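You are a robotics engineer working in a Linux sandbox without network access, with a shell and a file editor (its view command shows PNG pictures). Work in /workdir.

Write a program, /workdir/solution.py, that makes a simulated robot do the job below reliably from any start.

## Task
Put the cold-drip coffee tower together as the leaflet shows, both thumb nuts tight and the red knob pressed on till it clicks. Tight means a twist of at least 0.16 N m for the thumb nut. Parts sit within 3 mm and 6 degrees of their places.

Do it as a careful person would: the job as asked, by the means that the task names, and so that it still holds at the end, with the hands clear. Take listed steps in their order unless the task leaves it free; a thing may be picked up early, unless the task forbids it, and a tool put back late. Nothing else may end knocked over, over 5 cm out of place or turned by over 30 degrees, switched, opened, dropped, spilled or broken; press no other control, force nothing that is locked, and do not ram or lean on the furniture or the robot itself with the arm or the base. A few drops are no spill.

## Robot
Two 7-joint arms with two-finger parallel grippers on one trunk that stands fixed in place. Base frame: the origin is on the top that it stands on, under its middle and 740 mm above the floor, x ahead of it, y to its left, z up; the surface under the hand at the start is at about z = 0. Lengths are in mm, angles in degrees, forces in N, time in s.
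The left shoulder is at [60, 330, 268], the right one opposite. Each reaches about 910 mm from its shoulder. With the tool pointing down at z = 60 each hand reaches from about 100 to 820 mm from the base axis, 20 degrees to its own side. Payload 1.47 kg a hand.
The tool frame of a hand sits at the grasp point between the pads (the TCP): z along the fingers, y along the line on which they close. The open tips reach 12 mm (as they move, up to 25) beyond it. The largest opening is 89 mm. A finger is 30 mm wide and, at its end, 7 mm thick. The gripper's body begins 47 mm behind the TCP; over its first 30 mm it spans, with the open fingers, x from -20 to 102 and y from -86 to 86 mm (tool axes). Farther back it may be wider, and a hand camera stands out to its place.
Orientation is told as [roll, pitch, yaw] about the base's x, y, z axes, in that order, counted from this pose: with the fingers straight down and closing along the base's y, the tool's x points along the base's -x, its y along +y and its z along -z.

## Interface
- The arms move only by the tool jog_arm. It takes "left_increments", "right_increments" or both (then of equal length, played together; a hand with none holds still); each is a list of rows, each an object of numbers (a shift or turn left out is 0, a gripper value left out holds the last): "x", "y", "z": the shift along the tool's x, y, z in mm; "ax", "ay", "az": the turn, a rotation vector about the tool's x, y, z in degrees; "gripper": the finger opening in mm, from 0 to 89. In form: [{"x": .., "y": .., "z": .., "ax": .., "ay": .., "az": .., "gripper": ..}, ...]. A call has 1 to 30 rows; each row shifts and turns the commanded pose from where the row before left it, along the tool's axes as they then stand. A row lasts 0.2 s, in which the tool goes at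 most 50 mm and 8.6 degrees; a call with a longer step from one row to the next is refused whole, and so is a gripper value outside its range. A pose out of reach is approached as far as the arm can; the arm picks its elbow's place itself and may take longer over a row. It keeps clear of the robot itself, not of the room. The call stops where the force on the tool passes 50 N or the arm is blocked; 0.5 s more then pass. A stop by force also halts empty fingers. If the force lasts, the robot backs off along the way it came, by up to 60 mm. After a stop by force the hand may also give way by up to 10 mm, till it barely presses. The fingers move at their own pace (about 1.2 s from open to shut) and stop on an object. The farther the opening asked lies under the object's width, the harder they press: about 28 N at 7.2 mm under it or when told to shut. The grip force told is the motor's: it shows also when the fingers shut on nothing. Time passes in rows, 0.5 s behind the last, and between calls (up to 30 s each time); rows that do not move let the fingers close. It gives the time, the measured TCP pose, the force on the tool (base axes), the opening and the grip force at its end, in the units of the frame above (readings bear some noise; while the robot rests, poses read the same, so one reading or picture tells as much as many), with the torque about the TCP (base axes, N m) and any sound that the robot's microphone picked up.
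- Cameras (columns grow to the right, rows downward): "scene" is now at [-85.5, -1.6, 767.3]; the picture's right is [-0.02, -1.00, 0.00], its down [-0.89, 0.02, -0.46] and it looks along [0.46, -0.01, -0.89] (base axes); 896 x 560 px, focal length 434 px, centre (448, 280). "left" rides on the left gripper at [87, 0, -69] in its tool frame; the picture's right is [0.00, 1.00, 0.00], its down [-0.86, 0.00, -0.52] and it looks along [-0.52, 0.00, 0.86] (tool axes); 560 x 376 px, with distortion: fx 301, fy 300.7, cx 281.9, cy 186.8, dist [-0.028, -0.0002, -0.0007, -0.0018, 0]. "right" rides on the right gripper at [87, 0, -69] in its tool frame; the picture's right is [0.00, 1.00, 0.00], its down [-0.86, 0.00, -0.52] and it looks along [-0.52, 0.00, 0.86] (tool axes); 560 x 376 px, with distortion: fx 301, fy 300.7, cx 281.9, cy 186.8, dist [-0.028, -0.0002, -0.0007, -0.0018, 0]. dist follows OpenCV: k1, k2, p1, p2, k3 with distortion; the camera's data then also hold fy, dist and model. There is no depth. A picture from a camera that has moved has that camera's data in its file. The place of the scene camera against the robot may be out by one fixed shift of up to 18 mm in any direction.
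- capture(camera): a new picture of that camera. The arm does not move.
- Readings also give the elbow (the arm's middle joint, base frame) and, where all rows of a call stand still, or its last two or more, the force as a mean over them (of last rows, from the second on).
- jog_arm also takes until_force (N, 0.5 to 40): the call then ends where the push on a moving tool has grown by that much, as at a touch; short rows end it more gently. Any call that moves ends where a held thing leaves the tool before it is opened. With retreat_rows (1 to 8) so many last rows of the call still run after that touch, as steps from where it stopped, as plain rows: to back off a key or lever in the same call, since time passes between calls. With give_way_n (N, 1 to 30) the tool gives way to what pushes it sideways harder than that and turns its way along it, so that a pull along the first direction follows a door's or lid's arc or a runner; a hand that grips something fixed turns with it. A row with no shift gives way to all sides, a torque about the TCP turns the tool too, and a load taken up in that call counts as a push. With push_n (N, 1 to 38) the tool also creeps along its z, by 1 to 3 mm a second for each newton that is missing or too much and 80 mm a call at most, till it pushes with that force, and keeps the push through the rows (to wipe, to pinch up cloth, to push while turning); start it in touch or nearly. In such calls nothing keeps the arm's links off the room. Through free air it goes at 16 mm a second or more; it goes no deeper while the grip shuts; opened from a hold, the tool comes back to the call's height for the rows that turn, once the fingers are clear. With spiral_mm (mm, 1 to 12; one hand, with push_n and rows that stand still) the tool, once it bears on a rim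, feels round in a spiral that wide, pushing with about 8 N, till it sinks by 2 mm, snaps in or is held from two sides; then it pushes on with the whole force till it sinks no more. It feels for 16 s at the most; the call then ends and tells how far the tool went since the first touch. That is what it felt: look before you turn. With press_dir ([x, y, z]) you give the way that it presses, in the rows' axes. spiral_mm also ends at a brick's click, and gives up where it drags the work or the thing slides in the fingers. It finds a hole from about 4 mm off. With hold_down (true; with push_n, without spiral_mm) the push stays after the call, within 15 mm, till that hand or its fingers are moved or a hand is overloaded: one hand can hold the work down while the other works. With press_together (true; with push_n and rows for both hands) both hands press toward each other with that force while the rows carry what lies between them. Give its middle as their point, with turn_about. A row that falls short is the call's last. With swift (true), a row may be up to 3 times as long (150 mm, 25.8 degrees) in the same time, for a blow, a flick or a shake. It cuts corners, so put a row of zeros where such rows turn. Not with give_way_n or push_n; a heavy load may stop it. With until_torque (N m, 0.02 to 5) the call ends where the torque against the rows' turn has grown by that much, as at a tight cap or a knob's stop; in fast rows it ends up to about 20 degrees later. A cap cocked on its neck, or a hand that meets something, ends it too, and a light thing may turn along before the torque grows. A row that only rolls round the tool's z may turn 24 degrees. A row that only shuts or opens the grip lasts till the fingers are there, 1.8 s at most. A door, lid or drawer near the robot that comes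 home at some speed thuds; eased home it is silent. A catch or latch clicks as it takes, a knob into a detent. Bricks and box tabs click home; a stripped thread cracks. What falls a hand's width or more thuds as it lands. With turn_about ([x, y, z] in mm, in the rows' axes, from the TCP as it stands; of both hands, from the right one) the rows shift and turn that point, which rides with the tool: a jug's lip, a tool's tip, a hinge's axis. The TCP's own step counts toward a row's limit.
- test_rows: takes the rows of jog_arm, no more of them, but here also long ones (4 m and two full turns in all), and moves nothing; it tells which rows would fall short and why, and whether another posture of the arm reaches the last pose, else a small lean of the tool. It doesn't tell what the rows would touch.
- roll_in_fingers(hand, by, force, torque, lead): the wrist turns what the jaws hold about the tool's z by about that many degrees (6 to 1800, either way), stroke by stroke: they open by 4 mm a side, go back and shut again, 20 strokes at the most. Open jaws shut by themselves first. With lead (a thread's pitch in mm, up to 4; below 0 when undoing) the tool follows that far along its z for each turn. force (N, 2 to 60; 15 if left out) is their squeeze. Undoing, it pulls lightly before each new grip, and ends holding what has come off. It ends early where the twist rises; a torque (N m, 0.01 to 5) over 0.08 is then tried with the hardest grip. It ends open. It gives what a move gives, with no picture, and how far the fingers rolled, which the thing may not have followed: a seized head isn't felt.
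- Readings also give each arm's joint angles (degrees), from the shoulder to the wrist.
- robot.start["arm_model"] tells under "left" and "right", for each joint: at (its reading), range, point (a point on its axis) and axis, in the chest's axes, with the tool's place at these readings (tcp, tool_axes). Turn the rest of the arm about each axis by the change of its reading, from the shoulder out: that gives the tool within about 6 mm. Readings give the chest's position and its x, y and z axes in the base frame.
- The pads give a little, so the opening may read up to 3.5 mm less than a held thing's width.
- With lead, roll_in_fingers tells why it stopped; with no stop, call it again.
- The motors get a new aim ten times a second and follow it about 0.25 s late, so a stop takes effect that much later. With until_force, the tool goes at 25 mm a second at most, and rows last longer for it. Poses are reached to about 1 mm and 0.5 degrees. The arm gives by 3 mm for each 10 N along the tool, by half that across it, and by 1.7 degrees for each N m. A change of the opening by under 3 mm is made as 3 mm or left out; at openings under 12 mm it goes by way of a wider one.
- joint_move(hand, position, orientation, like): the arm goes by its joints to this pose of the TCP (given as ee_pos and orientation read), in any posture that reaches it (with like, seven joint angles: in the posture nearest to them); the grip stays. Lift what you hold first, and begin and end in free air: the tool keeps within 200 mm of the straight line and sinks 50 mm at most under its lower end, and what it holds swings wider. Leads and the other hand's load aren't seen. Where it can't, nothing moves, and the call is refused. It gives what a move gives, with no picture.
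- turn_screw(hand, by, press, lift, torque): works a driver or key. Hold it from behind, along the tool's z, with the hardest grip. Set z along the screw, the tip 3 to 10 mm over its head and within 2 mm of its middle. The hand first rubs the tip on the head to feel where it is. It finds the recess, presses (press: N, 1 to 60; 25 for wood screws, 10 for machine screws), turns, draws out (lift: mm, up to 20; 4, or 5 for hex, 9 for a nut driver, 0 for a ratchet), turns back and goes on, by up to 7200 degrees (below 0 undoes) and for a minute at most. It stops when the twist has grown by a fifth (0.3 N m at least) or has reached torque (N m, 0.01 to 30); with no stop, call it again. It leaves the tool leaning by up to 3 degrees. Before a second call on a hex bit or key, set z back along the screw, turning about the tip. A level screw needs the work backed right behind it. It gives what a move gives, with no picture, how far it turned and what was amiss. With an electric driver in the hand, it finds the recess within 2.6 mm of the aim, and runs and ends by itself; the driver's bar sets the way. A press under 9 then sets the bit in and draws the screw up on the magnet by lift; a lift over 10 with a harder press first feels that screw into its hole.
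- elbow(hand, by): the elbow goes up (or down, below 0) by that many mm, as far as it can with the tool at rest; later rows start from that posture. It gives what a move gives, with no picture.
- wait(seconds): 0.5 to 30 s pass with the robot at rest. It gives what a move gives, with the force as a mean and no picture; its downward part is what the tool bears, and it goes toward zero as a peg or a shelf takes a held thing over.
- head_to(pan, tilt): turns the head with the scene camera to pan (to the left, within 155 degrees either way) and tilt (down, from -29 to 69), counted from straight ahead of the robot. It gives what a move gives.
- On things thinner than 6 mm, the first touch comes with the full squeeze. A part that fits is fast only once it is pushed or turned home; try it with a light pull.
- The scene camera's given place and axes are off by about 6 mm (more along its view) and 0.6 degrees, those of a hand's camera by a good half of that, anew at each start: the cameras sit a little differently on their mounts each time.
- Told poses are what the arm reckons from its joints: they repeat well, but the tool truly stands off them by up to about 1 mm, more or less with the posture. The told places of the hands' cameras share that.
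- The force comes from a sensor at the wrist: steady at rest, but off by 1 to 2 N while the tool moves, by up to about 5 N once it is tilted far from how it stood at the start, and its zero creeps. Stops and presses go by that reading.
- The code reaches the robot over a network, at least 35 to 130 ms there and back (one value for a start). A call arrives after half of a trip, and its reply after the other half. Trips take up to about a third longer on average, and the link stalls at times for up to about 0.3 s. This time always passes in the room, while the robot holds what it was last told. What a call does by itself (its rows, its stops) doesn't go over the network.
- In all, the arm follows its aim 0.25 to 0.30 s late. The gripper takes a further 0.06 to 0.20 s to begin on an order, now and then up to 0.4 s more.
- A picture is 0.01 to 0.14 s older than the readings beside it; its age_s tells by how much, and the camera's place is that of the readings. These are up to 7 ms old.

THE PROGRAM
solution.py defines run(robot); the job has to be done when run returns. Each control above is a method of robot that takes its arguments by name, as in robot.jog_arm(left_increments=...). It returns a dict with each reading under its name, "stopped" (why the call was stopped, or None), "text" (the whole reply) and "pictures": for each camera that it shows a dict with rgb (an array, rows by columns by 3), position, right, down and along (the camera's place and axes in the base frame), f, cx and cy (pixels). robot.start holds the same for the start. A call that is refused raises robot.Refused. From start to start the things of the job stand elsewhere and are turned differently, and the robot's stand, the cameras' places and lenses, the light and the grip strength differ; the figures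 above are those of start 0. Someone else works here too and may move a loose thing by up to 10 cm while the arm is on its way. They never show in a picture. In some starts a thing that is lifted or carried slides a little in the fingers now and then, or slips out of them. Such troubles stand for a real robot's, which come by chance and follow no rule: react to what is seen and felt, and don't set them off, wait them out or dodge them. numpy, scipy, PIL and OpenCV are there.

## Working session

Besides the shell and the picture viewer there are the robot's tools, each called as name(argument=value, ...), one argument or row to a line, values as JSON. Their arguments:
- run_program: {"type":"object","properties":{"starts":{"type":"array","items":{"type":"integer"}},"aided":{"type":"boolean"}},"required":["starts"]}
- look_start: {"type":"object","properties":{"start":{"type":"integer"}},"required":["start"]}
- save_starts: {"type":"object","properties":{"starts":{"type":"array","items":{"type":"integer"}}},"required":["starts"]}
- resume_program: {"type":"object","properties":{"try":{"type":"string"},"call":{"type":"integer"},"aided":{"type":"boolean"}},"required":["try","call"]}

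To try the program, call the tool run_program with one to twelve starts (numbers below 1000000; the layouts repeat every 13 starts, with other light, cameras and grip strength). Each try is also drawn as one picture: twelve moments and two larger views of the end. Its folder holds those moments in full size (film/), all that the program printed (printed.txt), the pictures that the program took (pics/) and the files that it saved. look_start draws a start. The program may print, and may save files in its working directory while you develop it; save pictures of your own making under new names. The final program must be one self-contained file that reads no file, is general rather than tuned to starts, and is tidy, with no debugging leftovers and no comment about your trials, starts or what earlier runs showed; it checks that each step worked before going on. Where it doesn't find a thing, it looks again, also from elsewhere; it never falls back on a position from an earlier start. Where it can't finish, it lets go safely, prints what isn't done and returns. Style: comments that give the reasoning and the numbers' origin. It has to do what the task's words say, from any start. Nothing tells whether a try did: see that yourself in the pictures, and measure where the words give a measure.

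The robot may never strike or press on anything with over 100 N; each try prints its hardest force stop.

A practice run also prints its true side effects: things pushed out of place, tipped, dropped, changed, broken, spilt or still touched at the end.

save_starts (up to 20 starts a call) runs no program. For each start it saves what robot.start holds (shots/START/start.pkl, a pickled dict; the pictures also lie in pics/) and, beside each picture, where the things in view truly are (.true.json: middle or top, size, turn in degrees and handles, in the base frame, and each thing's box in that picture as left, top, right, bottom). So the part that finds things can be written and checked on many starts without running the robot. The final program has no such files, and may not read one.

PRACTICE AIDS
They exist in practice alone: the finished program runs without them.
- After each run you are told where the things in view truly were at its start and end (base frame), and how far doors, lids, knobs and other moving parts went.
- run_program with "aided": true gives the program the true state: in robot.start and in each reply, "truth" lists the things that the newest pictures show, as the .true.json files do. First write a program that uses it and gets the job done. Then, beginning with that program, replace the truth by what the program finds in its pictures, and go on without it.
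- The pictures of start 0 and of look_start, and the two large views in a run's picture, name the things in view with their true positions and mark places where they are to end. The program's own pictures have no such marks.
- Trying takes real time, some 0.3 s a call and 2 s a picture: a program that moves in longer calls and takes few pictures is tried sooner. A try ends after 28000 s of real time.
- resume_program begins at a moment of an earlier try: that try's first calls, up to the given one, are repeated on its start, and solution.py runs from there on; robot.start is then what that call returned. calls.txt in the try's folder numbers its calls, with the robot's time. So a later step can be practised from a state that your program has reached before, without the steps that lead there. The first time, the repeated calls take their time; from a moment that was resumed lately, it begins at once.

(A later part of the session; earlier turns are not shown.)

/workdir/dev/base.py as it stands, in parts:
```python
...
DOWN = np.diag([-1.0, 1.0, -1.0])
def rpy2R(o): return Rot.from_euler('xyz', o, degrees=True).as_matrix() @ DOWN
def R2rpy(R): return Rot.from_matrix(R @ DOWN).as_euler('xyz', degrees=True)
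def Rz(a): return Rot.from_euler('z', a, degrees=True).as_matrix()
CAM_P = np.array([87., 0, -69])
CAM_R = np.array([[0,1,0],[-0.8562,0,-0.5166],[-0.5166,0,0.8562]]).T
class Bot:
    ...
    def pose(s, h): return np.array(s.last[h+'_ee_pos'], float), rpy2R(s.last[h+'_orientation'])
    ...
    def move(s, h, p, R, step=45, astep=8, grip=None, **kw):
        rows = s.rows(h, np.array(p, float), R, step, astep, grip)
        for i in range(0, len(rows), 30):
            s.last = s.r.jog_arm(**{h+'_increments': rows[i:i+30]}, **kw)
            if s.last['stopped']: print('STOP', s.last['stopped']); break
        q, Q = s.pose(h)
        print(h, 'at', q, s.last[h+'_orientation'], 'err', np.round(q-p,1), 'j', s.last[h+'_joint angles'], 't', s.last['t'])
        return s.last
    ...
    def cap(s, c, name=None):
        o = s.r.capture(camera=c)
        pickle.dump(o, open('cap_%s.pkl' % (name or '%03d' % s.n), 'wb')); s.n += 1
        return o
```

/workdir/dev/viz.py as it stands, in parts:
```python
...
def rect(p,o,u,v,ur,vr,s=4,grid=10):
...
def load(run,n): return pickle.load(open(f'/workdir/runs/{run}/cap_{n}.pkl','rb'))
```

View /workdir/tmp/a.png

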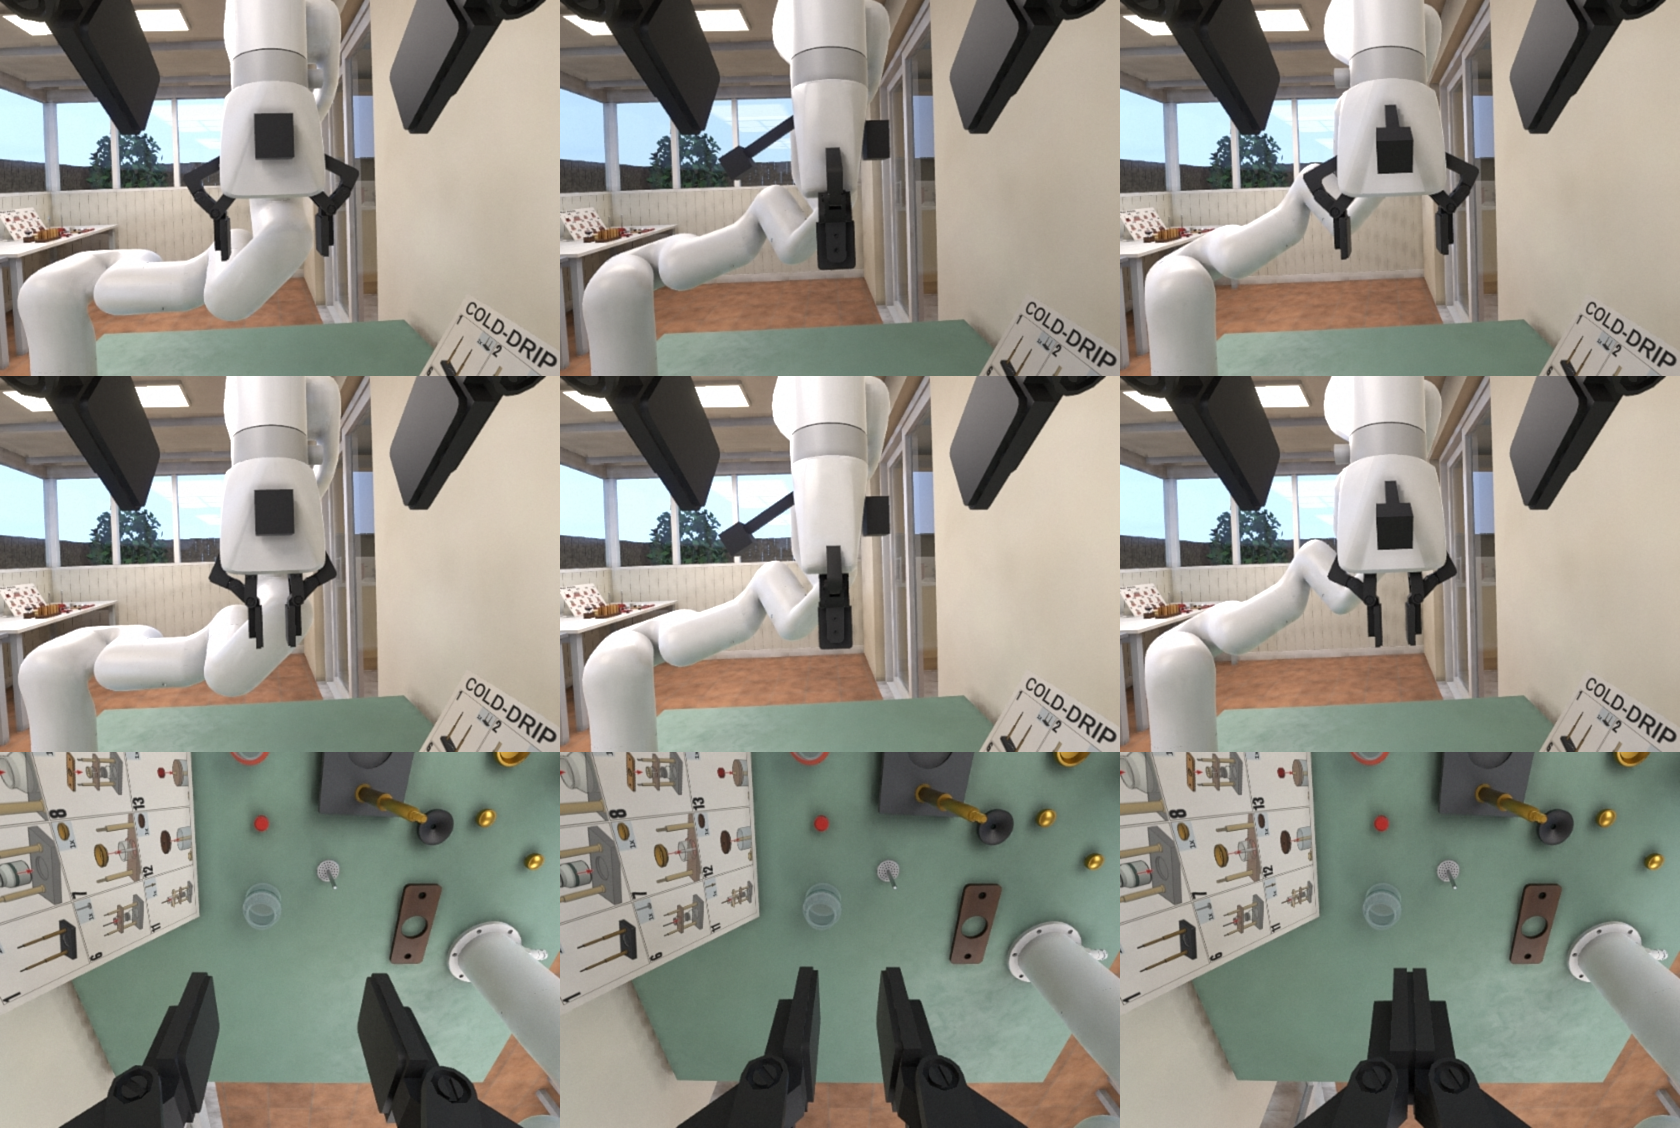

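```bash
cd /workdir; python3 - <<'E'
import sys; sys.path.insert(0,'dev')
from viz import *
ims=[]
print({k:v for k,v in load('004_start8','h_0_58').items() if k!='pictures'})
for n,ax,ur,P,O in (('h_0_58',0,(-70,115),[420,120.2,380.3],[.2,-.1,-.1]),('h_90_89',1,(-95,95),[419.6,120,380.3],[-.1,.1,90.3]),('h_90_24',1,(-70,70),[419.6,120,380.3],[-.1,.1,90.3])):
    o=load('004_start8',n); R=rpy2R(O)
    ims.append(rect(o['pictures']['right'],P,R[:,ax],R[:,2],ur,(-180,35),s=3))
cv2.imwrite('tmp/b.png',np.hstack(ims))
E
```

```text
{'stopped': None, 'text': 'taken', 'taken': ''}
```

View /workdir/tmp/b.png

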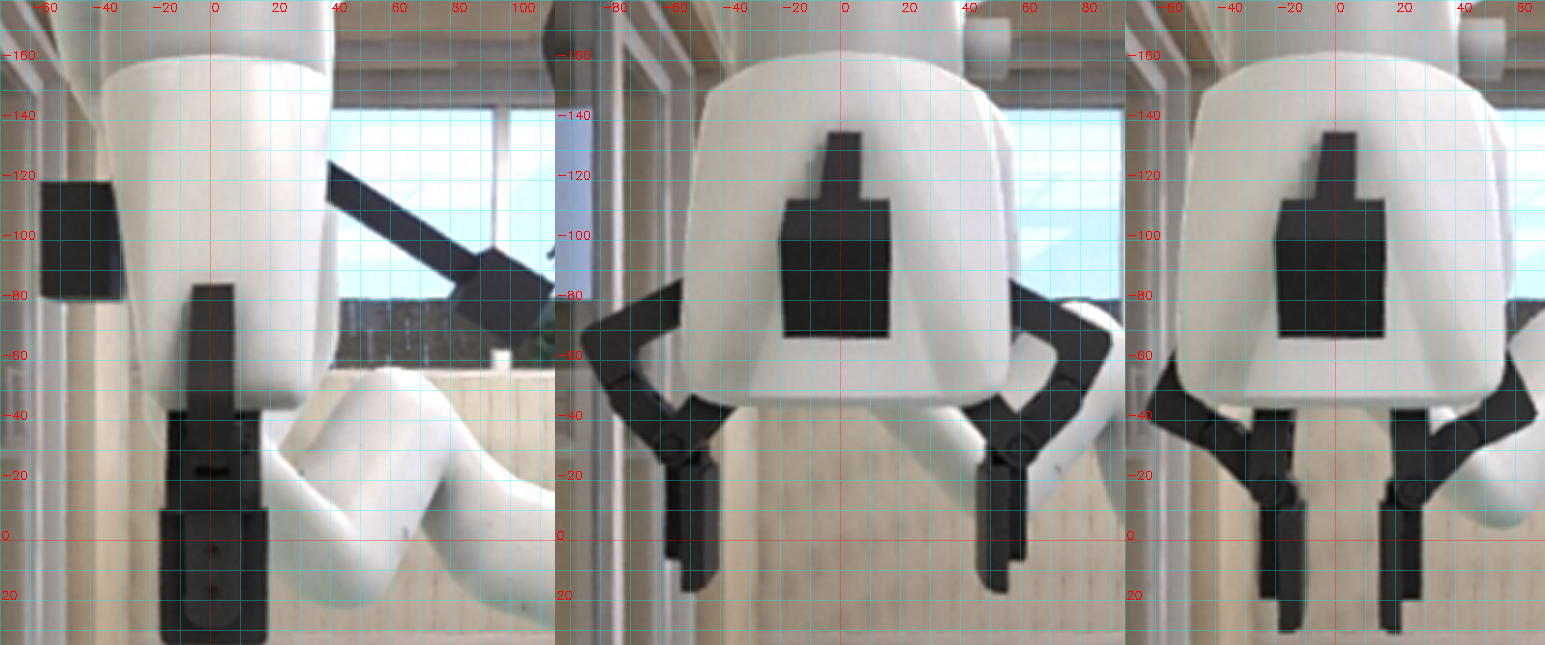

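```bash
cd /workdir
cat >> dev/base.py <<'E'

def skew(a): return np.array([[0,-a[2],a[1]],[a[2],0,-a[0]],[-a[1],a[0],0]])
class Kin:
    def __init__(s, model, chest):
        s.q0 = np.array(model['at']); s.lim = np.array(model['range'])
        s.pt = np.array(model['point'])+chest; s.ax = np.array(model['axis']); s.ax /= np.linalg.norm(s.ax, axis=1)[:, None]
        s.tcp = np.array(model['tcp'])+chest; s.R0 = Rot.from_matrix(np.array(model['tool_axes']).T).as_matrix()
        s.K = [skew(a) for a in s.ax]; s.K2 = [k@k for k in s.K]; s.side = np.sign(s.pt[0, 1])
    def fk(s, q):
        R = np.eye(3); t = np.zeros(3); P = np.zeros((7, 3)); A = np.zeros((7, 3))
        d = np.radians(np.asarray(q)-s.q0)
        for i in range(7):
            P[i] = R@s.pt[i]+t; A[i] = R@s.ax[i]
            Ri = np.eye(3)+np.sin(d[i])*s.K[i]+(1-np.cos(d[i]))*s.K2[i]
            R = R@Ri; t = P[i]-R@s.pt[i]
        return R@s.tcp+t, R@s.R0, P, A
    def ik(s, p, R, seed=None):
        if seed is None:
            az = np.degrees(np.arctan2(p[1]-s.pt[0, 1], p[0]-s.pt[0, 0]))
            cam = np.degrees(np.arctan2(R[1, 0], R[0, 0]))
            seed = np.array([-s.side*az, 0, 0, 90, 0, 90, s.side*((cam-az+180) % 360-180)])
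        q = np.array(seed, float)
        for it in range(80):
            c, C, P, A = s.fk(q)
            e = np.r_[(p-c)/200, Rot.from_matrix(R@C.T).as_rotvec(), -np.radians(q[2])*0.05]
            J = np.vstack([np.cross(A, c-P).T/200, A.T, 0.05*np.eye(7)[2]])
            dq = np.degrees(np.linalg.solve(J.T@J+1e-4*np.eye(7), J.T@e))
            dq *= min(1, 20/max(np.abs(dq).max(), 1e-9))
            q = np.clip(q+dq, s.lim[:, 0]+3, s.lim[:, 1]-3)
            if np.abs(dq).max() < .01: break
        c, C, P, A = s.fk(q)
        ok = np.linalg.norm(p-c) < 1 and Rot.from_matrix(R@C.T).magnitude() < .01
        return q if ok else None
def jm(b, h, p, R):
    k = Kin(b.r.start['arm_model'][h], np.array(b.r.start['chest position']))
    q = k.ik(np.array(p, float), R)
    try:
        b.last = b.r.joint_move(hand=h, position=[float(v) for v in p], orientation=[float(v) for v in R2rpy(R)], **({} if q is None else {'like': [float(v) for v in q]}))
    except b.r.Refused as e:
        print('REFUSED', h, p, e); return False
    print('jm', h, np.round(p), 'q', None if q is None else np.round(q), 'got', b.last[h+'_joint angles'], 'err', np.round(b.pose(h)[0]-p, 1), b.last['stopped'], 't', b.last['t'])
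    return True
def lookpose(eye, at, right):
    z = np.array(at, float)-eye; z /= np.linalg.norm(z)
    x = np.array(right, float); x -= z*(x@z); x /= np.linalg.norm(x)
    R = np.array([x, np.cross(z, x), z]).T @ CAM_R.T
    return np.array(eye)-R@CAM_P, R
def tip(w): return float(np.interp(w, [0,15,30,45,60,75,89], [24.4,25.3,25,23.8,21.1,17.5,12.6]))
E
python3 - <<'E'
import sys; sys.path.insert(0,'dev')
from base import *
np.set_printoptions(precision=1,suppress=True,linewidth=150)
d=pickle.load(open('shots/8/start.pkl','rb'))
for h in ('left','right'):
    k=Kin(d['arm_model'][h],np.array(d['chest position']))
    print(k.fk(np.zeros(7))[0], k.fk(np.zeros(7))[2].tolist().__repr__()[:0], k.fk(np.zeros(7))[2].round(1).tolist(), k.fk(np.zeros(7))[3].round(2).tolist())
    for p,yaw in (([400,0,300],0),([400,0,20],90),([400,0,20],-90),([60,0,20],180),([700,0,20],0)):
        print(h,p,yaw,k.ik(np.array(p,float),Rz(yaw)@DOWN))
print(k.fk([45.9, -24.9, -75.1, 163.2, -47.5, 33.4, -165.6])[0], k.fk([175.1, -113.5, -4.9, 115.8, -87.3, 117.8, -175.5])[0])
for eye,at in (([330,-130,340],[480,-100,340]),([330,130,340],[480,100,340])):
  p,R=lookpose(np.array(eye,float),at,[0,1,0])
  for h in ('left','right'):
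    k=Kin(d['arm_model'][h],np.array(d['chest position'])); print(h,p,k.ik(p,R))
E
```

```text
[ -40.9  329.9 1150.3]  [[60.1, 330.0, 267.9], [60.1, 330.0, 267.9], [60.1, 330.0, 560.9], [112.6, 329.9, 560.9], [35.1, 329.9, 903.5], [35.1, 329.9, 903.5], [-40.9, 330.0, 1000.5]] [[0.0, 0.0, -1.0], [0.0, 1.0, 0.0], [0.0, 0.0, -1.0], [-0.0, 1.0, 0.0], [-0.0, 0.0, -1.0], [-0.0, 1.0, 0.0], [-0.0, 0.0, -1.0]]
left [400, 0, 300] 0 [  44.2   -1.1   -0.   106.3    0.    74.8 -135.8]
left [400, 0, 20] 90 [ 44.2  21.4   0.  127.8   0.   30.8 -45.8]
left [400, 0, 20] -90 [ 44.2  21.4   0.  127.8   0.   30.8 134.2]
left [60, 0, 20] 180 [ 90.    1.5  -0.  157.8   0.   20.8  90. ]
left [700, 0, 20] 0 [  27.3   72.3    0.    37.1    0.    70.7 -152.7]
[ -41.1 -330.  1150.3]  [[60.1, -330.0, 267.9], [60.1, -330.0, 267.9], [60.1, -330.0, 561.0], [112.6, -330.0, 560.9], [35.0, -330.0, 903.4], [35.0, -330.0, 903.4], [-41.1, -330.0, 1000.5]] [[0.0, 0.0, 1.0], [-0.0, 1.0, 0.0], [-0.0, -0.0, 1.0], [-0.0, 1.0, 0.0], [-0.0, -0.0, 1.0], [-0.0, 1.0, 0.0], [0.0, -0.0, 1.0]]
right [400, 0, 300] 0 [  44.1   -1.1   -0.   106.3   -0.    74.8 -135.9]
right [400, 0, 20] 90 [ 44.2  21.4   0.  127.8   0.   30.8 134.2]
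right [400, 0, 20] -90 [ 44.1  21.4   0.  127.8   0.   30.8 -45.9]
right [60, 0, 20] 180 [ 90.    1.4   0.  157.8   0.   20.8  90. ]
right [700, 0, 20] 0 [  27.3   72.3    0.    37.     0.    70.7 -152.7]
[ 329.3 -419.9   33.9] [417.3 -77.5 475.2]
left [ 432.  -109.6  378.8] [ 68.8   6.7  -0.  101.6 -62.2  72.4 -78.8]
right [ 432.  -109.6  378.8] [  33.5  -41.2    0.   151.   -56.1   23.  -114.2]
left [432.  109.6 378.8] [  33.5  -41.2    0.   151.   -56.2   23.  -114.1]
right [432.  109.6 378.8] [ 68.8   6.7  -0.  101.6 -62.2  72.4 -78.9]
```

save_starts(
  starts=[13,14,16,17,26,29,1003,50000],
)

```text
shots/13: start.pkl, pics/000_scene.true.json, pics/000_right.true.json, pics/000_left.true.json
shots/14: start.pkl, pics/000_scene.true.json, pics/000_right.true.json, pics/000_left.true.json
shots/16: start.pkl, pics/000_scene.true.json, pics/000_right.true.json, pics/000_left.true.json
shots/17: start.pkl, pics/000_scene.true.json, pics/000_right.true.json, pics/000_left.true.json
shots/26: start.pkl, pics/000_scene.true.json, pics/000_right.true.json, pics/000_left.true.json
shots/29: start.pkl, pics/000_scene.true.json, pics/000_right.true.json, pics/000_left.true.json
shots/1003: start.pkl, pics/000_scene.true.json, pics/000_right.true.json, pics/000_left.true.json
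shots/50000: start.pkl, pics/000_scene.true.json, pics/000_right.true.json, pics/000_left.true.json
```

```bash
cd /workdir; python3 - <<'E'
import json,pickle
for s in (0,13,26,3,16,29,4,17,2,1003,50000):
    d=json.load(open(f'shots/{s}/pics/000_scene.true.json')); p=pickle.load(open(f'shots/{s}/start.pkl','rb'))
    print(s,s%13,[(t['centre'][:2],t['yaw']) for t in d['things'] if t['name'] in('tower base','tank lid','leaflet')],p['left_ee_pos'],p['head pan, tilt'],p['pictures']['scene']['f'],p['pictures']['left']['f'],p['pictures']['right']['f'])
E
cat dev/base.py > solution.py; cat >> solution.py <<'E'
def toolR(cam): return Rz(cam+180)@DOWN
def grip(b, h, w):
    b.last = b.r.jog_arm(**{h+'_increments': [{'gripper': w}]}); return b.last[h+'_grip_width']
def run(robot):
    b = Bot(robot)
    T = {}
    for t in robot.start['truth']: T.setdefault(t['name'], t)
    park = {'left': [330, 330, 380], 'right': [330, -330, 380]}
    jm(b, 'left', park['left'], toolR(0)); jm(b, 'right', park['right'], toolR(0))
    if T['tower base']['centre'][0] == 317:
        jobs = [('glass carafe','left',58,32,90),('grounds cylinder','left',52,30,-90),('stemmed filter','left',5,52,90),('drip funnel','left',48,9,0),
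                ('valve knob','left',20,6,90),('water tank','right',56,52,-90),('drip valve','right',5,92,-90),('beech shelf','right',58,2,104-180),('walnut shelf','left',58,2,-89)]
        for nm, eye, at in (('t1',[120,15,190],[317,15,130]),('t2',[170,15,260],[317,15,170]),('t3',[200,15,240],[317,15,60])):
            pass
        jm(b, 'right', [330, -200, 380], toolR(0))
        for nm, eye, at in (('t1',[480,15,215],[317,15,160]),('t2',[480,15,150],[317,15,90]),('m1',[330,-230,330],[0,0,330])):
            p, R = lookpose(np.array(eye, float), at, np.cross([0,0,1], np.array(at)-eye))
            if nm == 'm1': jm(b, 'right', [330,-200,380], toolR(0))
            jm(b, 'right', [p[0]+ (30 if nm != 'm1' else 0), p[1], 400], R); b.move('right', p, R); b.cap('right', nm); b.move('right', [p[0], p[1], 400], R)
        jm(b, 'right', park['right'], toolR(0))
    else:
        jobs = [('spreader dish','left',46,7,-90),('thumb nut','left',24,6,0),('tank lid','right',56,8,0)]
    for name, h, w, zt, cam in jobs:
        o = 'left' if h == 'right' else 'right'; sg = 1 if h == 'left' else -1
        c = np.array(T[name]['centre']); R = toolR(cam); nm = name.split()[-1] if 'shelf' not in name else name.split()[0]
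        zt = zt+tip(w)
        jm(b, h, [c[0], c[1], 330], R)
        b.move(h, [c[0], c[1], zt+70], R, grip=min(89, w+22)); b.cap(h, nm+'_pre')
        b.move(h, [c[0], c[1], zt], R, step=20); b.cap(h, nm+'_at')
        print('W', name, grip(b, h, max(0, w-10)), b.last[h+'_gripper_force'], b.last[h+'_force'])
        b.move(h, [c[0], c[1], 360], R, step=30); b.cap(h, nm+'_held')
        S = np.array([490, -100*sg, 340+zt-c[2]])
        p, Q = lookpose(np.array([325, -125*sg, 340.]), [490, -100*sg, 340], [0, 1, 0])
        if 'shelf' in name: S[0] += 60
        jm(b, h, S, toolR(0)); jm(b, o, p+[-60, -30*sg, 0], Q); b.move(o, p, Q); b.last = robot.wait(seconds=.5)
        x = b.cap(o, nm+'_side'); pickle.dump(b.last, open('cap_%s_side_r.pkl' % nm, 'wb'))
        b.move(h, S+[25, 0, 0], Rot.from_euler('y', 60, degrees=True).as_matrix()@toolR(0)); b.last = robot.wait(seconds=.5)
        x = b.cap(o, nm+'_under'); pickle.dump(b.last, open('cap_%s_under_r.pkl' % nm, 'wb'))
        b.move(h, S, toolR(0)); b.move(o, p+[-60, -30*sg, 0], Q); jm(b, o, park[o], toolR(0))
        jm(b, h, [c[0], c[1], 360], R); b.move(h, [c[0], c[1], zt+15], R, step=30); b.move(h, [c[0], c[1], zt], R, step=4, until_force=5)
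        grip(b, h, min(89, w+14)); b.move(h, [c[0], c[1], 330], R); jm(b, h, park[h], toolR(0))
E
```

```text
0 0 [([350.0, 20.0], -1.0), ([171.0, -132.0], 64.0), ([655.0, 76.0], -100.0)] [366.1, 138.2, 340.4] [-1.3, 62.7] 434.3 301.0 301.0
13 0 [([350.0, 20.0], -1.0), ([171.0, -132.0], 64.0), ([655.0, 76.0], -100.0)] [378.5, 100.3, 321.3] [-4.1, 61.9] 353.4 301.0 301.0
26 0 [([350.0, 20.0], -1.0), ([171.0, -132.0], 64.0), ([655.0, 76.0], -100.0)] [367.8, 134.5, 322.0] [2.4, 62.5] 421.3 301.0 301.0
3 3 [([500.0, 71.0], 55.0), ([715.0, -79.0], 116.0), ([431.0, 357.0], -3.0)] [388.1, 252.4, 289.5] [-10.1, 59.8] 461.4 301.0 301.0
16 3 [([500.0, 71.0], 55.0), ([715.0, -79.0], 116.0), ([431.0, 357.0], -3.0)] [424.6, 184.2, 303.1] [-6.0, 58.3] 360.9 301.0 301.0
29 3 [([500.0, 71.0], 55.0), ([715.0, -79.0], 116.0), ([431.0, 357.0], -3.0)] [416.7, 200.9, 317.6] [5.8, 57.4] 380.0 301.0 301.0
4 4 [([220.0, 86.0], -6.0), ([248.0, -238.0], -175.0), ([602.0, -49.0], -82.0)] [412.6, 311.6, 339.3] [2.8, 67.5] 392.6 301.0 301.0
17 4 [([220.0, 86.0], -6.0), ([248.0, -238.0], -175.0), ([602.0, -50.0], -82.0)] [404.9, 386.1, 335.9] [0.7, 66.1] 344.8 301.0 301.0
2 2 [([290.0, -49.0], -78.0), ([126.0, -209.0], 131.0), ([619.0, -145.0], -85.0)] [389.4, 41.4, 327.6] [-4.0, 64.2] 459.8 301.0 301.0
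1003 2 [([290.0, -49.0], -78.0), ([126.0, -209.0], 131.0), ([619.0, -145.0], -85.0)] [459.5, 53.9, 233.2] [-7.1, 64.2] 386.3 301.0 301.0
50000 2 [([290.0, -49.0], -78.0), ([126.0, -209.0], 131.0), ([619.0, -145.0], -85.0)] [456.5, 76.5, 264.3] [-8.5, 64.2] 374.8 301.0 301.0
```

run_program(
  starts=[8,1],
  aided=true,
)

```text
start 8: the program ran to its end; ended at 376 s after 242 calls; force stops 0; side effects: none; picture: runs/006_start8/film.png
truly, at the start (base frame, mm): tower base middle [317.0, 15.0, 109.0], turned -91.0 degrees; glass carafe middle [452.0, 232.0, 31.0], turned 10.0 degrees; drip funnel middle [209.0, 115.0, 9.0], turned -105.0 degrees; walnut shelf middle [200.0, 277.0, 5.0], turned -89.0 degrees; grounds cylinder middle [462.0, 16.0, 29.0], turned -2.0 degrees; stemmed filter middle [352.0, 183.0, 36.0], turned -5.0 degrees; spreader dish middle [133.0, 15.0, 8.0], turned 138.0 degrees; beech shelf middle [287.0, -189.0, 5.0], turned 104.0 degrees; water tank middle [457.0, -287.0, 39.0], turned -118.0 degrees; drip valve middle [391.0, -209.0, 60.0], turned -91.0 degrees; tank lid middle [145.0, -73.0, 8.0], turned 5.0 degrees; thumb nut middle [140.0, 101.0, 9.0], turned -16.0 degrees; thumb nut middle [43.0, 161.0, 9.0], turned 80.0 degrees; valve knob middle [452.0, 114.0, 8.0], turned 11.0 degrees; draining holder middle [392.0, -169.0, 16.0], turned -91.0 degrees; leaflet middle [638.0, 45.0, 133.0], turned -95.0 degrees
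truly, at the end (base frame, mm): tower base middle [317.0, 15.0, 109.0], turned -91.0 degrees; glass carafe middle [501.0, 165.0, 31.0], turned 10.0 degrees; drip funnel middle [209.0, 114.0, 9.0], turned -104.0 degrees; walnut shelf middle [200.0, 277.0, 5.0], turned -89.0 degrees; grounds cylinder middle [462.0, 17.0, 29.0], turned -2.0 degrees; stemmed filter middle [352.0, 184.0, 36.0], turned -6.0 degrees; spreader dish middle [133.0, 15.0, 8.0], turned 138.0 degrees; beech shelf middle [287.0, -189.0, 5.0], turned 104.0 degrees; water tank middle [456.0, -287.0, 39.0], turned -118.0 degrees; drip valve middle [391.0, -209.0, 60.0], turned -92.0 degrees; tank lid middle [145.0, -73.0, 8.0], turned 5.0 degrees; thumb nut middle [140.0, 101.0, 9.0], turned -16.0 degrees; thumb nut middle [43.0, 161.0, 9.0], turned 80.0 degrees; valve knob middle [453.0, 114.0, 8.0], turned 11.0 degrees; draining holder middle [391.0, -169.0, 16.0], turned -91.0 degrees
.2, 103.9] err [-0.2 -0.3  0.5] j [26.6, -10.2, 6.1, 169.9, 2.7, 20.3, 106.3] t 328.6
right at [ 286.7 -189.7  329.3] [-0.2, -0.2, 104.0] err [-0.3 -0.7 -0.7] j [29.3, -42.0, 1.6, 135.7, 1.2, 86.1, 106.4] t 331.9
jm right [ 330 -330  380] q [ -0. -39.  -0. 125.  -0.  93.  -0.] got [0.0, -39.0, -0.2, 125.6, 0.2, 93.4, -0.2] err [-0.3 -0.1 -0.6] None t 334.8
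jm left [200. 277. 330.] q [ 21. -66.   0. 145.  -0. 101. -68.] got [21.7, -66.1, -0.3, 144.9, -0.4, 101.4, -67.4] err [0.1 0.  0.4] None t 336.9
left at [200.3 277.1  93.1] [-0.3, 0.3, 90.9] err [ 0.3  0.1 -0.4] j [65.9, -110.7, -62.2, 181.4, -61.9, 109.6, -21.9] t 340.2
left at [201.8 276.3  85.9] [0.3, 0.3, 90.9] err [ 1.8 -0.7 62.4] j [68.5, -115.7, -67.8, 180.9, -67.0, 115.2, -19.4] t 341.2
W walnut shelf 48.0 0.1 [-0.6, 0.3, -0.2]
left at [199.4 276.  359.6] [-0.1, -0.2, 90.9] err [-0.6 -1.  -0.4] j [90.2, -76.2, -20.2, 136.2, -22.3, 117.5, -14.5] t 346.1
REFUSED left [ 550.   -100.    358.46] it found no way there; nothing moved
jm right [ 368. -139.  379.] q [  44.  -59.    0.  159.  -52.   38. -115.] got [43.7, -58.6, 0.0, 159.1, -52.4, 38.6, -114.5] err [-0.2  0.5  0.1] None t 349.4
right at [ 428.8 -109.6  378.7] [-0.1, -58.6, 8.9] err [ 1.  -0.2 -0.1] j [38.1, -41.1, -1.4, 149.9, -59.5, 28.6, -109.1] t 350.4
left at [430.4  44.9 359.7] [14.7, -36.8, 137.5] err [-144.6  144.9    1.2] j [42.8, 52.4, -51.2, 23.6, 47.2, 150.2, -10.4] t 355.4
left at [440.3  32.2 358.3] [11.6, -34.0, 142.7] err [-109.7  132.2   -0.2] j [32.4, 46.7, -1.4, 27.4, 14.4, 140.1, 5.7] t 358.6
right at [ 367.7 -139.4  379.3] [0.2, -59.0, 8.3] err [-0.1  0.   0.5] j [43.5, -58.6, 0.1, 159.1, -52.3, 38.3, -114.5] t 359.9
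jm right [ 330 -330  380] q [ -0. -39.  -0. 125.  -0.  93.  -0.] got [-0.1, -38.8, 0.0, 125.3, 0.1, 93.7, 0.1] err [-0.2 -0.1  0.4] None t 363.0
jm left [200. 277. 360.] q [ 21. -63.   0. 139.  -0. 105. -68.] got [21.7, -63.5, -0.3, 139.1, -0.3, 104.4, -67.3] err [-0.2 -0.3 -0.8] None t 366.0
left at [200.9 275.5  85.4] [0.1, 0.1, 90.7] err [ 0.9 -1.5 46.9] j [68.7, -115.8, -67.7, 181.2, -67.0, 115.2, -19.3] t 369.2
left at [203.1 275.2  79.1] [0.5, 0.1, 90.8] err [ 3.1 -1.8 55.6] j [68.1, -115.8, -71.3, 181.1, -70.2, 115.6, -19.6] t 370.5
left at [201.9 276.6 197.3] [0.3, -0.1, 90.8] err [   1.9   -0.4 -132.7] j [83.3, -97.6, -35.3, 165.2, -37.1, 109.7, -14.8] t 373.1
jm left [330 330 380] q [ -0. -39.  -0. 125.  -0.  93.  -0.] got [0.1, -38.7, 0.0, 125.4, 0.1, 93.6, 0.0] err [ 0.4 -0.6 -0.4] None t 375.6

start 1: the program ran to its end; ended at 119 s after 78 calls; force stops 0; side effects: none; picture: runs/006_start1/film.png
truly, at the start (base frame, mm): tower base middle [331.0, -3.0, 109.0], turned -89.0 degrees; glass carafe middle [375.0, 135.0, 31.0], turned -95.0 degrees; drip funnel middle [470.0, 74.0, 9.0], turned 78.0 degrees; walnut shelf middle [300.0, 274.0, 5.0], turned 107.0 degrees; grounds cylinder middle [462.0, 240.0, 29.0], turned -66.0 degrees; spreader dish middle [213.0, 51.0, 8.0], turned 176.0 degrees; beech shelf middle [312.0, -369.0, 5.0], turned -144.0 degrees; water tank middle [473.0, -104.0, 39.0], turned -95.0 degrees; drip valve middle [386.0, -242.0, 60.0], turned -88.0 degrees; tank lid middle [165.0, -120.0, 8.0], turned 94.0 degrees; thumb nut middle [90.0, 225.0, 9.0], turned 78.0 degrees; thumb nut middle [218.0, 126.0, 9.0], turned 28.0 degrees; valve knob middle [58.0, -201.0, 8.0], turned 75.0 degrees; leaflet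 middle [659.0, 18.0, 133.0], turned -79.0 degrees; draining holder middle [385.0, -202.0, 16.0], turned -88.0 degrees
truly, at the end (base frame, mm): tower base middle [331.0, -3.0, 109.0], turned -89.0 degrees; glass carafe middle [375.0, 135.0, 31.0], turned -95.0 degrees; drip funnel middle [470.0, 74.0, 9.0], turned 78.0 degrees; walnut shelf middle [300.0, 274.0, 5.0], turned 107.0 degrees; grounds cylinder middle [462.0, 240.0, 29.0], turned -66.0 degrees; stemmed filter middle [86.0, -7.0, 36.0], turned 170.0 degrees; spreader dish middle [213.0, 52.0, 8.0], turned 176.0 degrees; beech shelf middle [312.0, -369.0, 5.0], turned -144.0 degrees; water tank middle [473.0, -104.0, 39.0], turned -95.0 degrees; drip valve middle [386.0, -242.0, 60.0], turned -88.0 degrees; tank lid middle [165.0, -120.0, 8.0], turned 94.0 degrees; thumb nut middle [90.0, 225.0, 9.0], turned 78.0 degrees; thumb nut middle [218.0, 126.0, 9.0], turned 28.0 degrees; valve knob middle [58.0, -201.0, 8.0], turned 75.0 degrees; draining holder middle [385.0, -202.0, 16.0], turned -88.0 degrees
 err [ -0.3  -0.4 223.8] j [43.3, -86.4, 12.3, 160.4, 12.6, 105.6, 47.7] t 75.1
left at [ 90.8 226.8 330.1] [0.5, -0.1, -179.8] err [0.8 1.8 0.1] j [41.0, -77.6, 9.1, 146.0, 9.9, 110.8, 46.8] t 77.5
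jm left [330 330 380] q [ -0. -39.  -0. 125.   0.  93.  -0.] got [0.1, -38.7, 0.0, 125.3, -0.2, 93.5, 0.1] err [0.6 0.3 0.1] None t 79.4
jm right [ 165. -120.  330.] q [ 63. -48.  -0. 139.  -0.  90.  63.] got [60.5, -48.5, 1.9, 138.8, 1.3, 89.6, 61.7] err [-0.2  0.2  0.3] None t 81.4
right at [ 164.  -119.9   99.4] [0.0, -0.2, 179.6] err [-1.   0.1 -0.4] j [60.9, -38.3, 3.3, 172.6, 3.0, 45.8, 61.7] t 83.5
right at [ 165.3 -120.2   29.9] [0.1, -0.2, -179.8] err [ 0.3 -0.2  0.1] j [60.4, -18.9, 4.1, 176.0, 3.8, 23.1, 60.5] t 85.0
W tank lid 56.2 24.6 [0.2, -0.4, 0.2]
right at [ 163.6 -120.7  359.9] [0.1, 0.0, -179.8] err [-1.4 -0.7 -0.1] j [60.2, -47.0, 2.0, 133.1, 1.4, 94.0, 61.5] t 89.5
jm right [490. 100. 362.] q [45. 33.  0. 49. -0. 98. 45.] got [46.2, 32.9, -2.3, 49.4, 1.2, 97.8, 44.4] err [-0.2 -0.5 -0. ] None t 92.3
jm left [368. 139. 379.] q [  43.  -59.    0.  159.  -52.   38. -115.] got [44.2, -58.5, -0.4, 159.0, -52.8, 38.8, -114.3] err [-0.2  0.1 -0.1] None t 95.4
left at [427.2 110.2 379.6] [-0.1, -58.9, -8.5] err [-0.6  0.8  0.8] j [38.6, -41.5, -1.5, 150.1, -60.0, 29.2, -108.5] t 97.2
right at [491.4  99.5 360.8] [0.0, -5.4, -180.0] err [-23.6  -0.5  -1. ] j [43.5, 45.5, -0.9, 27.3, 4.6, 111.2, 44.3] t 99.5
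right at [489.8 100.2 362.1] [0.0, -0.2, -180.0] err [-0.2  0.2  0.3] j [43.9, 33.2, 2.1, 48.8, -1.0, 98.2, 45.5] t 101.7
left at [369.3 138.  379. ] [0.0, -58.9, -8.5] err [ 1.5 -1.4  0.2] j [43.9, -58.0, -0.3, 158.8, -52.9, 38.4, -114.2] t 103.5
jm left [330 330 380] q [ -0. -39.  -0. 125.   0.  93.  -0.] got [0.0, -38.9, 0.1, 125.5, -0.1, 93.3, 0.0] err [ 0.4 -0.6  0.2] None t 106.6
jm right [ 165. -120.  360.] q [ 63. -47.  -0. 133.  -0.  94.  63.] got [60.2, -47.1, 1.9, 133.2, 1.2, 93.8, 61.6] err [-0.2 -0.7 -0.3] None t 109.1
right at [ 163.9 -119.1   45. ] [-0.1, 0.0, -180.0] err [-1.1  0.9  0.2] j [60.1, -24.2, 5.2, 175.9, 4.6, 28.1, 60.7] t 112.0
right at [ 164.9 -119.4   30.1] [0.1, -0.1, -180.0] err [-0.1  0.6  0.3] j [59.7, -19.0, 5.3, 175.9, 4.5, 23.2, 60.5] t 113.4
right at [ 165.9 -120.3  330.3] [-0.1, 0.0, 180.0] err [ 0.9 -0.3  0.3] j [60.0, -48.5, 1.9, 138.8, 1.4, 89.6, 61.3] t 116.7
jm right [ 330 -330  380] q [ -0. -39.  -0. 125.  -0.  93.  -0.] got [0.1, -38.8, -0.2, 125.3, -0.1, 93.7, 0.0] err [-0.4 -0.6  0.4] None t 118.8
```

```bash
cd /workdir; grep -h '^W\|REFUSED' runs/006_start*/printed.txt; python3 - <<'E'
import sys; sys.path.insert(0,'dev')
from viz import *
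def side(run,nm,h,ur,vr,s=6):
    o='left' if h=='right' else 'right'
    r=load(run,nm+'_side_r'); p=load(run,nm+'_side')['pictures'][o]; R=rpy2R(r[h+'_orientation'])
    return rect(p,r[h+'_ee_pos'],R[:,1],R[:,2],ur,vr,s=s,grid=5)
A='006_start8';B='006_start1'
r1=np.hstack([side(A,'cylinder','left',(-36,36),(-20,70)),side(A,'filter','left',(-26,26),(-10,80)),side(A,'tank','right',(-38,38),(-10,80)),side(A,'valve','right',(-20,20),(30,120))])
r2=np.hstack([side(A,'funnel','left',(-32,32),(5,40)),side(B,'dish','left',(-32,32),(5,40)),side(B,'lid','right',(-36,36),(5,40)),side(A,'knob','left',(-20,20),(5,40))])
cv2.imwrite('tmp/a.png',np.vstack([r1,r2]))
E
```

```text
W spreader dish 46.0 24.7 [-0.3, -0.1, 0.6]
W thumb nut 14.0 0.1 [-0.3, -0.4, 0.1]
W tank lid 56.2 24.6 [0.2, -0.4, 0.2]
W glass carafe 48.0 0.0 [0.1, 0.0, -0.4]
W grounds cylinder 52.0 25.7 [-0.1, 0.5, 0.5]
W stemmed filter 6.0 27.3 [0.1, 0.3, -0.1]
W drip funnel 47.2 25.3 [0.0, 0.1, -0.3]
W valve knob 19.5 26.8 [-0.2, 0.4, -0.1]
W water tank 55.5 25.2 [0.0, 0.1, 0.5]
W drip valve 8.0 28.2 [0.1, 0.2, 0.2]
W beech shelf 58.0 24.7 [-0.8, -0.2, 3.2]
REFUSED right [550.   100.   358.46] it found no way there; nothing moved
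W walnut shelf 48.0 0.1 [-0.6, 0.3, -0.2]
REFUSED left [ 550.   -100.    358.46] it found no way there; nothing moved
```

View /workdir/tmp/a.png

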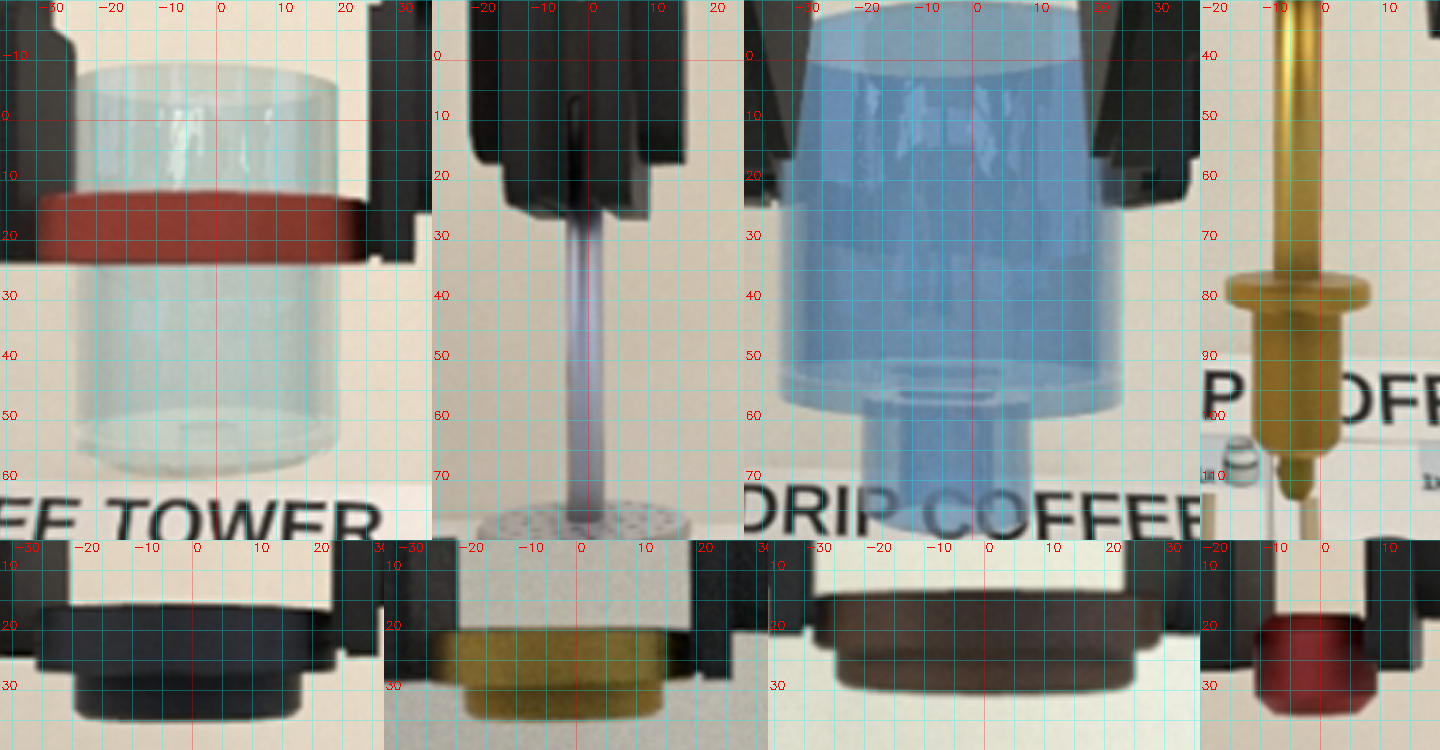

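```bash
cd /workdir; python3 - <<'E'
import sys; sys.path.insert(0,'dev')
from viz import *
A='006_start8';B='006_start1'
def under(run,nm,h,z,s=5,w=32):
    o='left' if h=='right' else 'right'
    r=load(run,nm+'_under_r'); p=load(run,nm+'_under')['pictures'][o]; R=rpy2R(r[h+'_orientation'])
    return rect(p,np.array(r[h+'_ee_pos'])+z*R[:,2],R[:,1],R[:,0],(-w,w),(-32,32),s=s,grid=5)
def top(run,nm,h,c,s=5,w=32,k='_at'):
    p=load(run,nm+k)['pictures'][h]; u=p['right']; v=np.cross([0,0,-1],u)
    return rect(p,c,u,v,(-w,w),(-32,32),s=s,grid=5)
r1=np.hstack([under(A,'cylinder','left',54),under(A,'tank','right',76),under(A,'funnel','left',33),under(A,'knob','left',32,w=20),under(A,'valve','right',104,w=20)])
r2=np.hstack([top(A,'cylinder','left',[462,16,58],k='_pre'),top(A,'tank','right',[457,-287,78],k='_pre'),top(A,'funnel','left',[209,115,17]),top(A,'knob','left',[452,114,16],w=20),top(A,'valve','right',[391,-209,114],w=20,k='_pre')])
r3=np.hstack([top(B,'dish','left',[213,51,15]),top(B,'lid','right',[165,-120,15]),top(B,'dish','left',[213,51,15],k='_pre'),top(A,'filter','left',[352,183,3],w=20,k='_pre'),top(B,'nut','left',[90,225,18],w=20)])
cv2.imwrite('tmp/a.png',np.vstack([r1,r2,r3]))
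ims=[]
for n,vr in (('t1',(-230,-110)),('t2',(-130,-10))):
    p=load(A,n)['pictures']['right']
    ims.append(rect(p,[317,15,0],[0.0175,1,0],[0,0,-1],(-90,90),vr,s=4,grid=10))
m=load(A,'m1')['pictures']['right']['rgb'][::-1,::-1,::-1]
b=load(A,'beech_pre')['pictures']['right']['rgb'][:,:,::-1]
cv2.imwrite('tmp/b.png',np.hstack([np.vstack(ims),np.vstack([m,b,np.zeros((208,560,3),np.uint8)])]))
E
```

```text
(no output)
```

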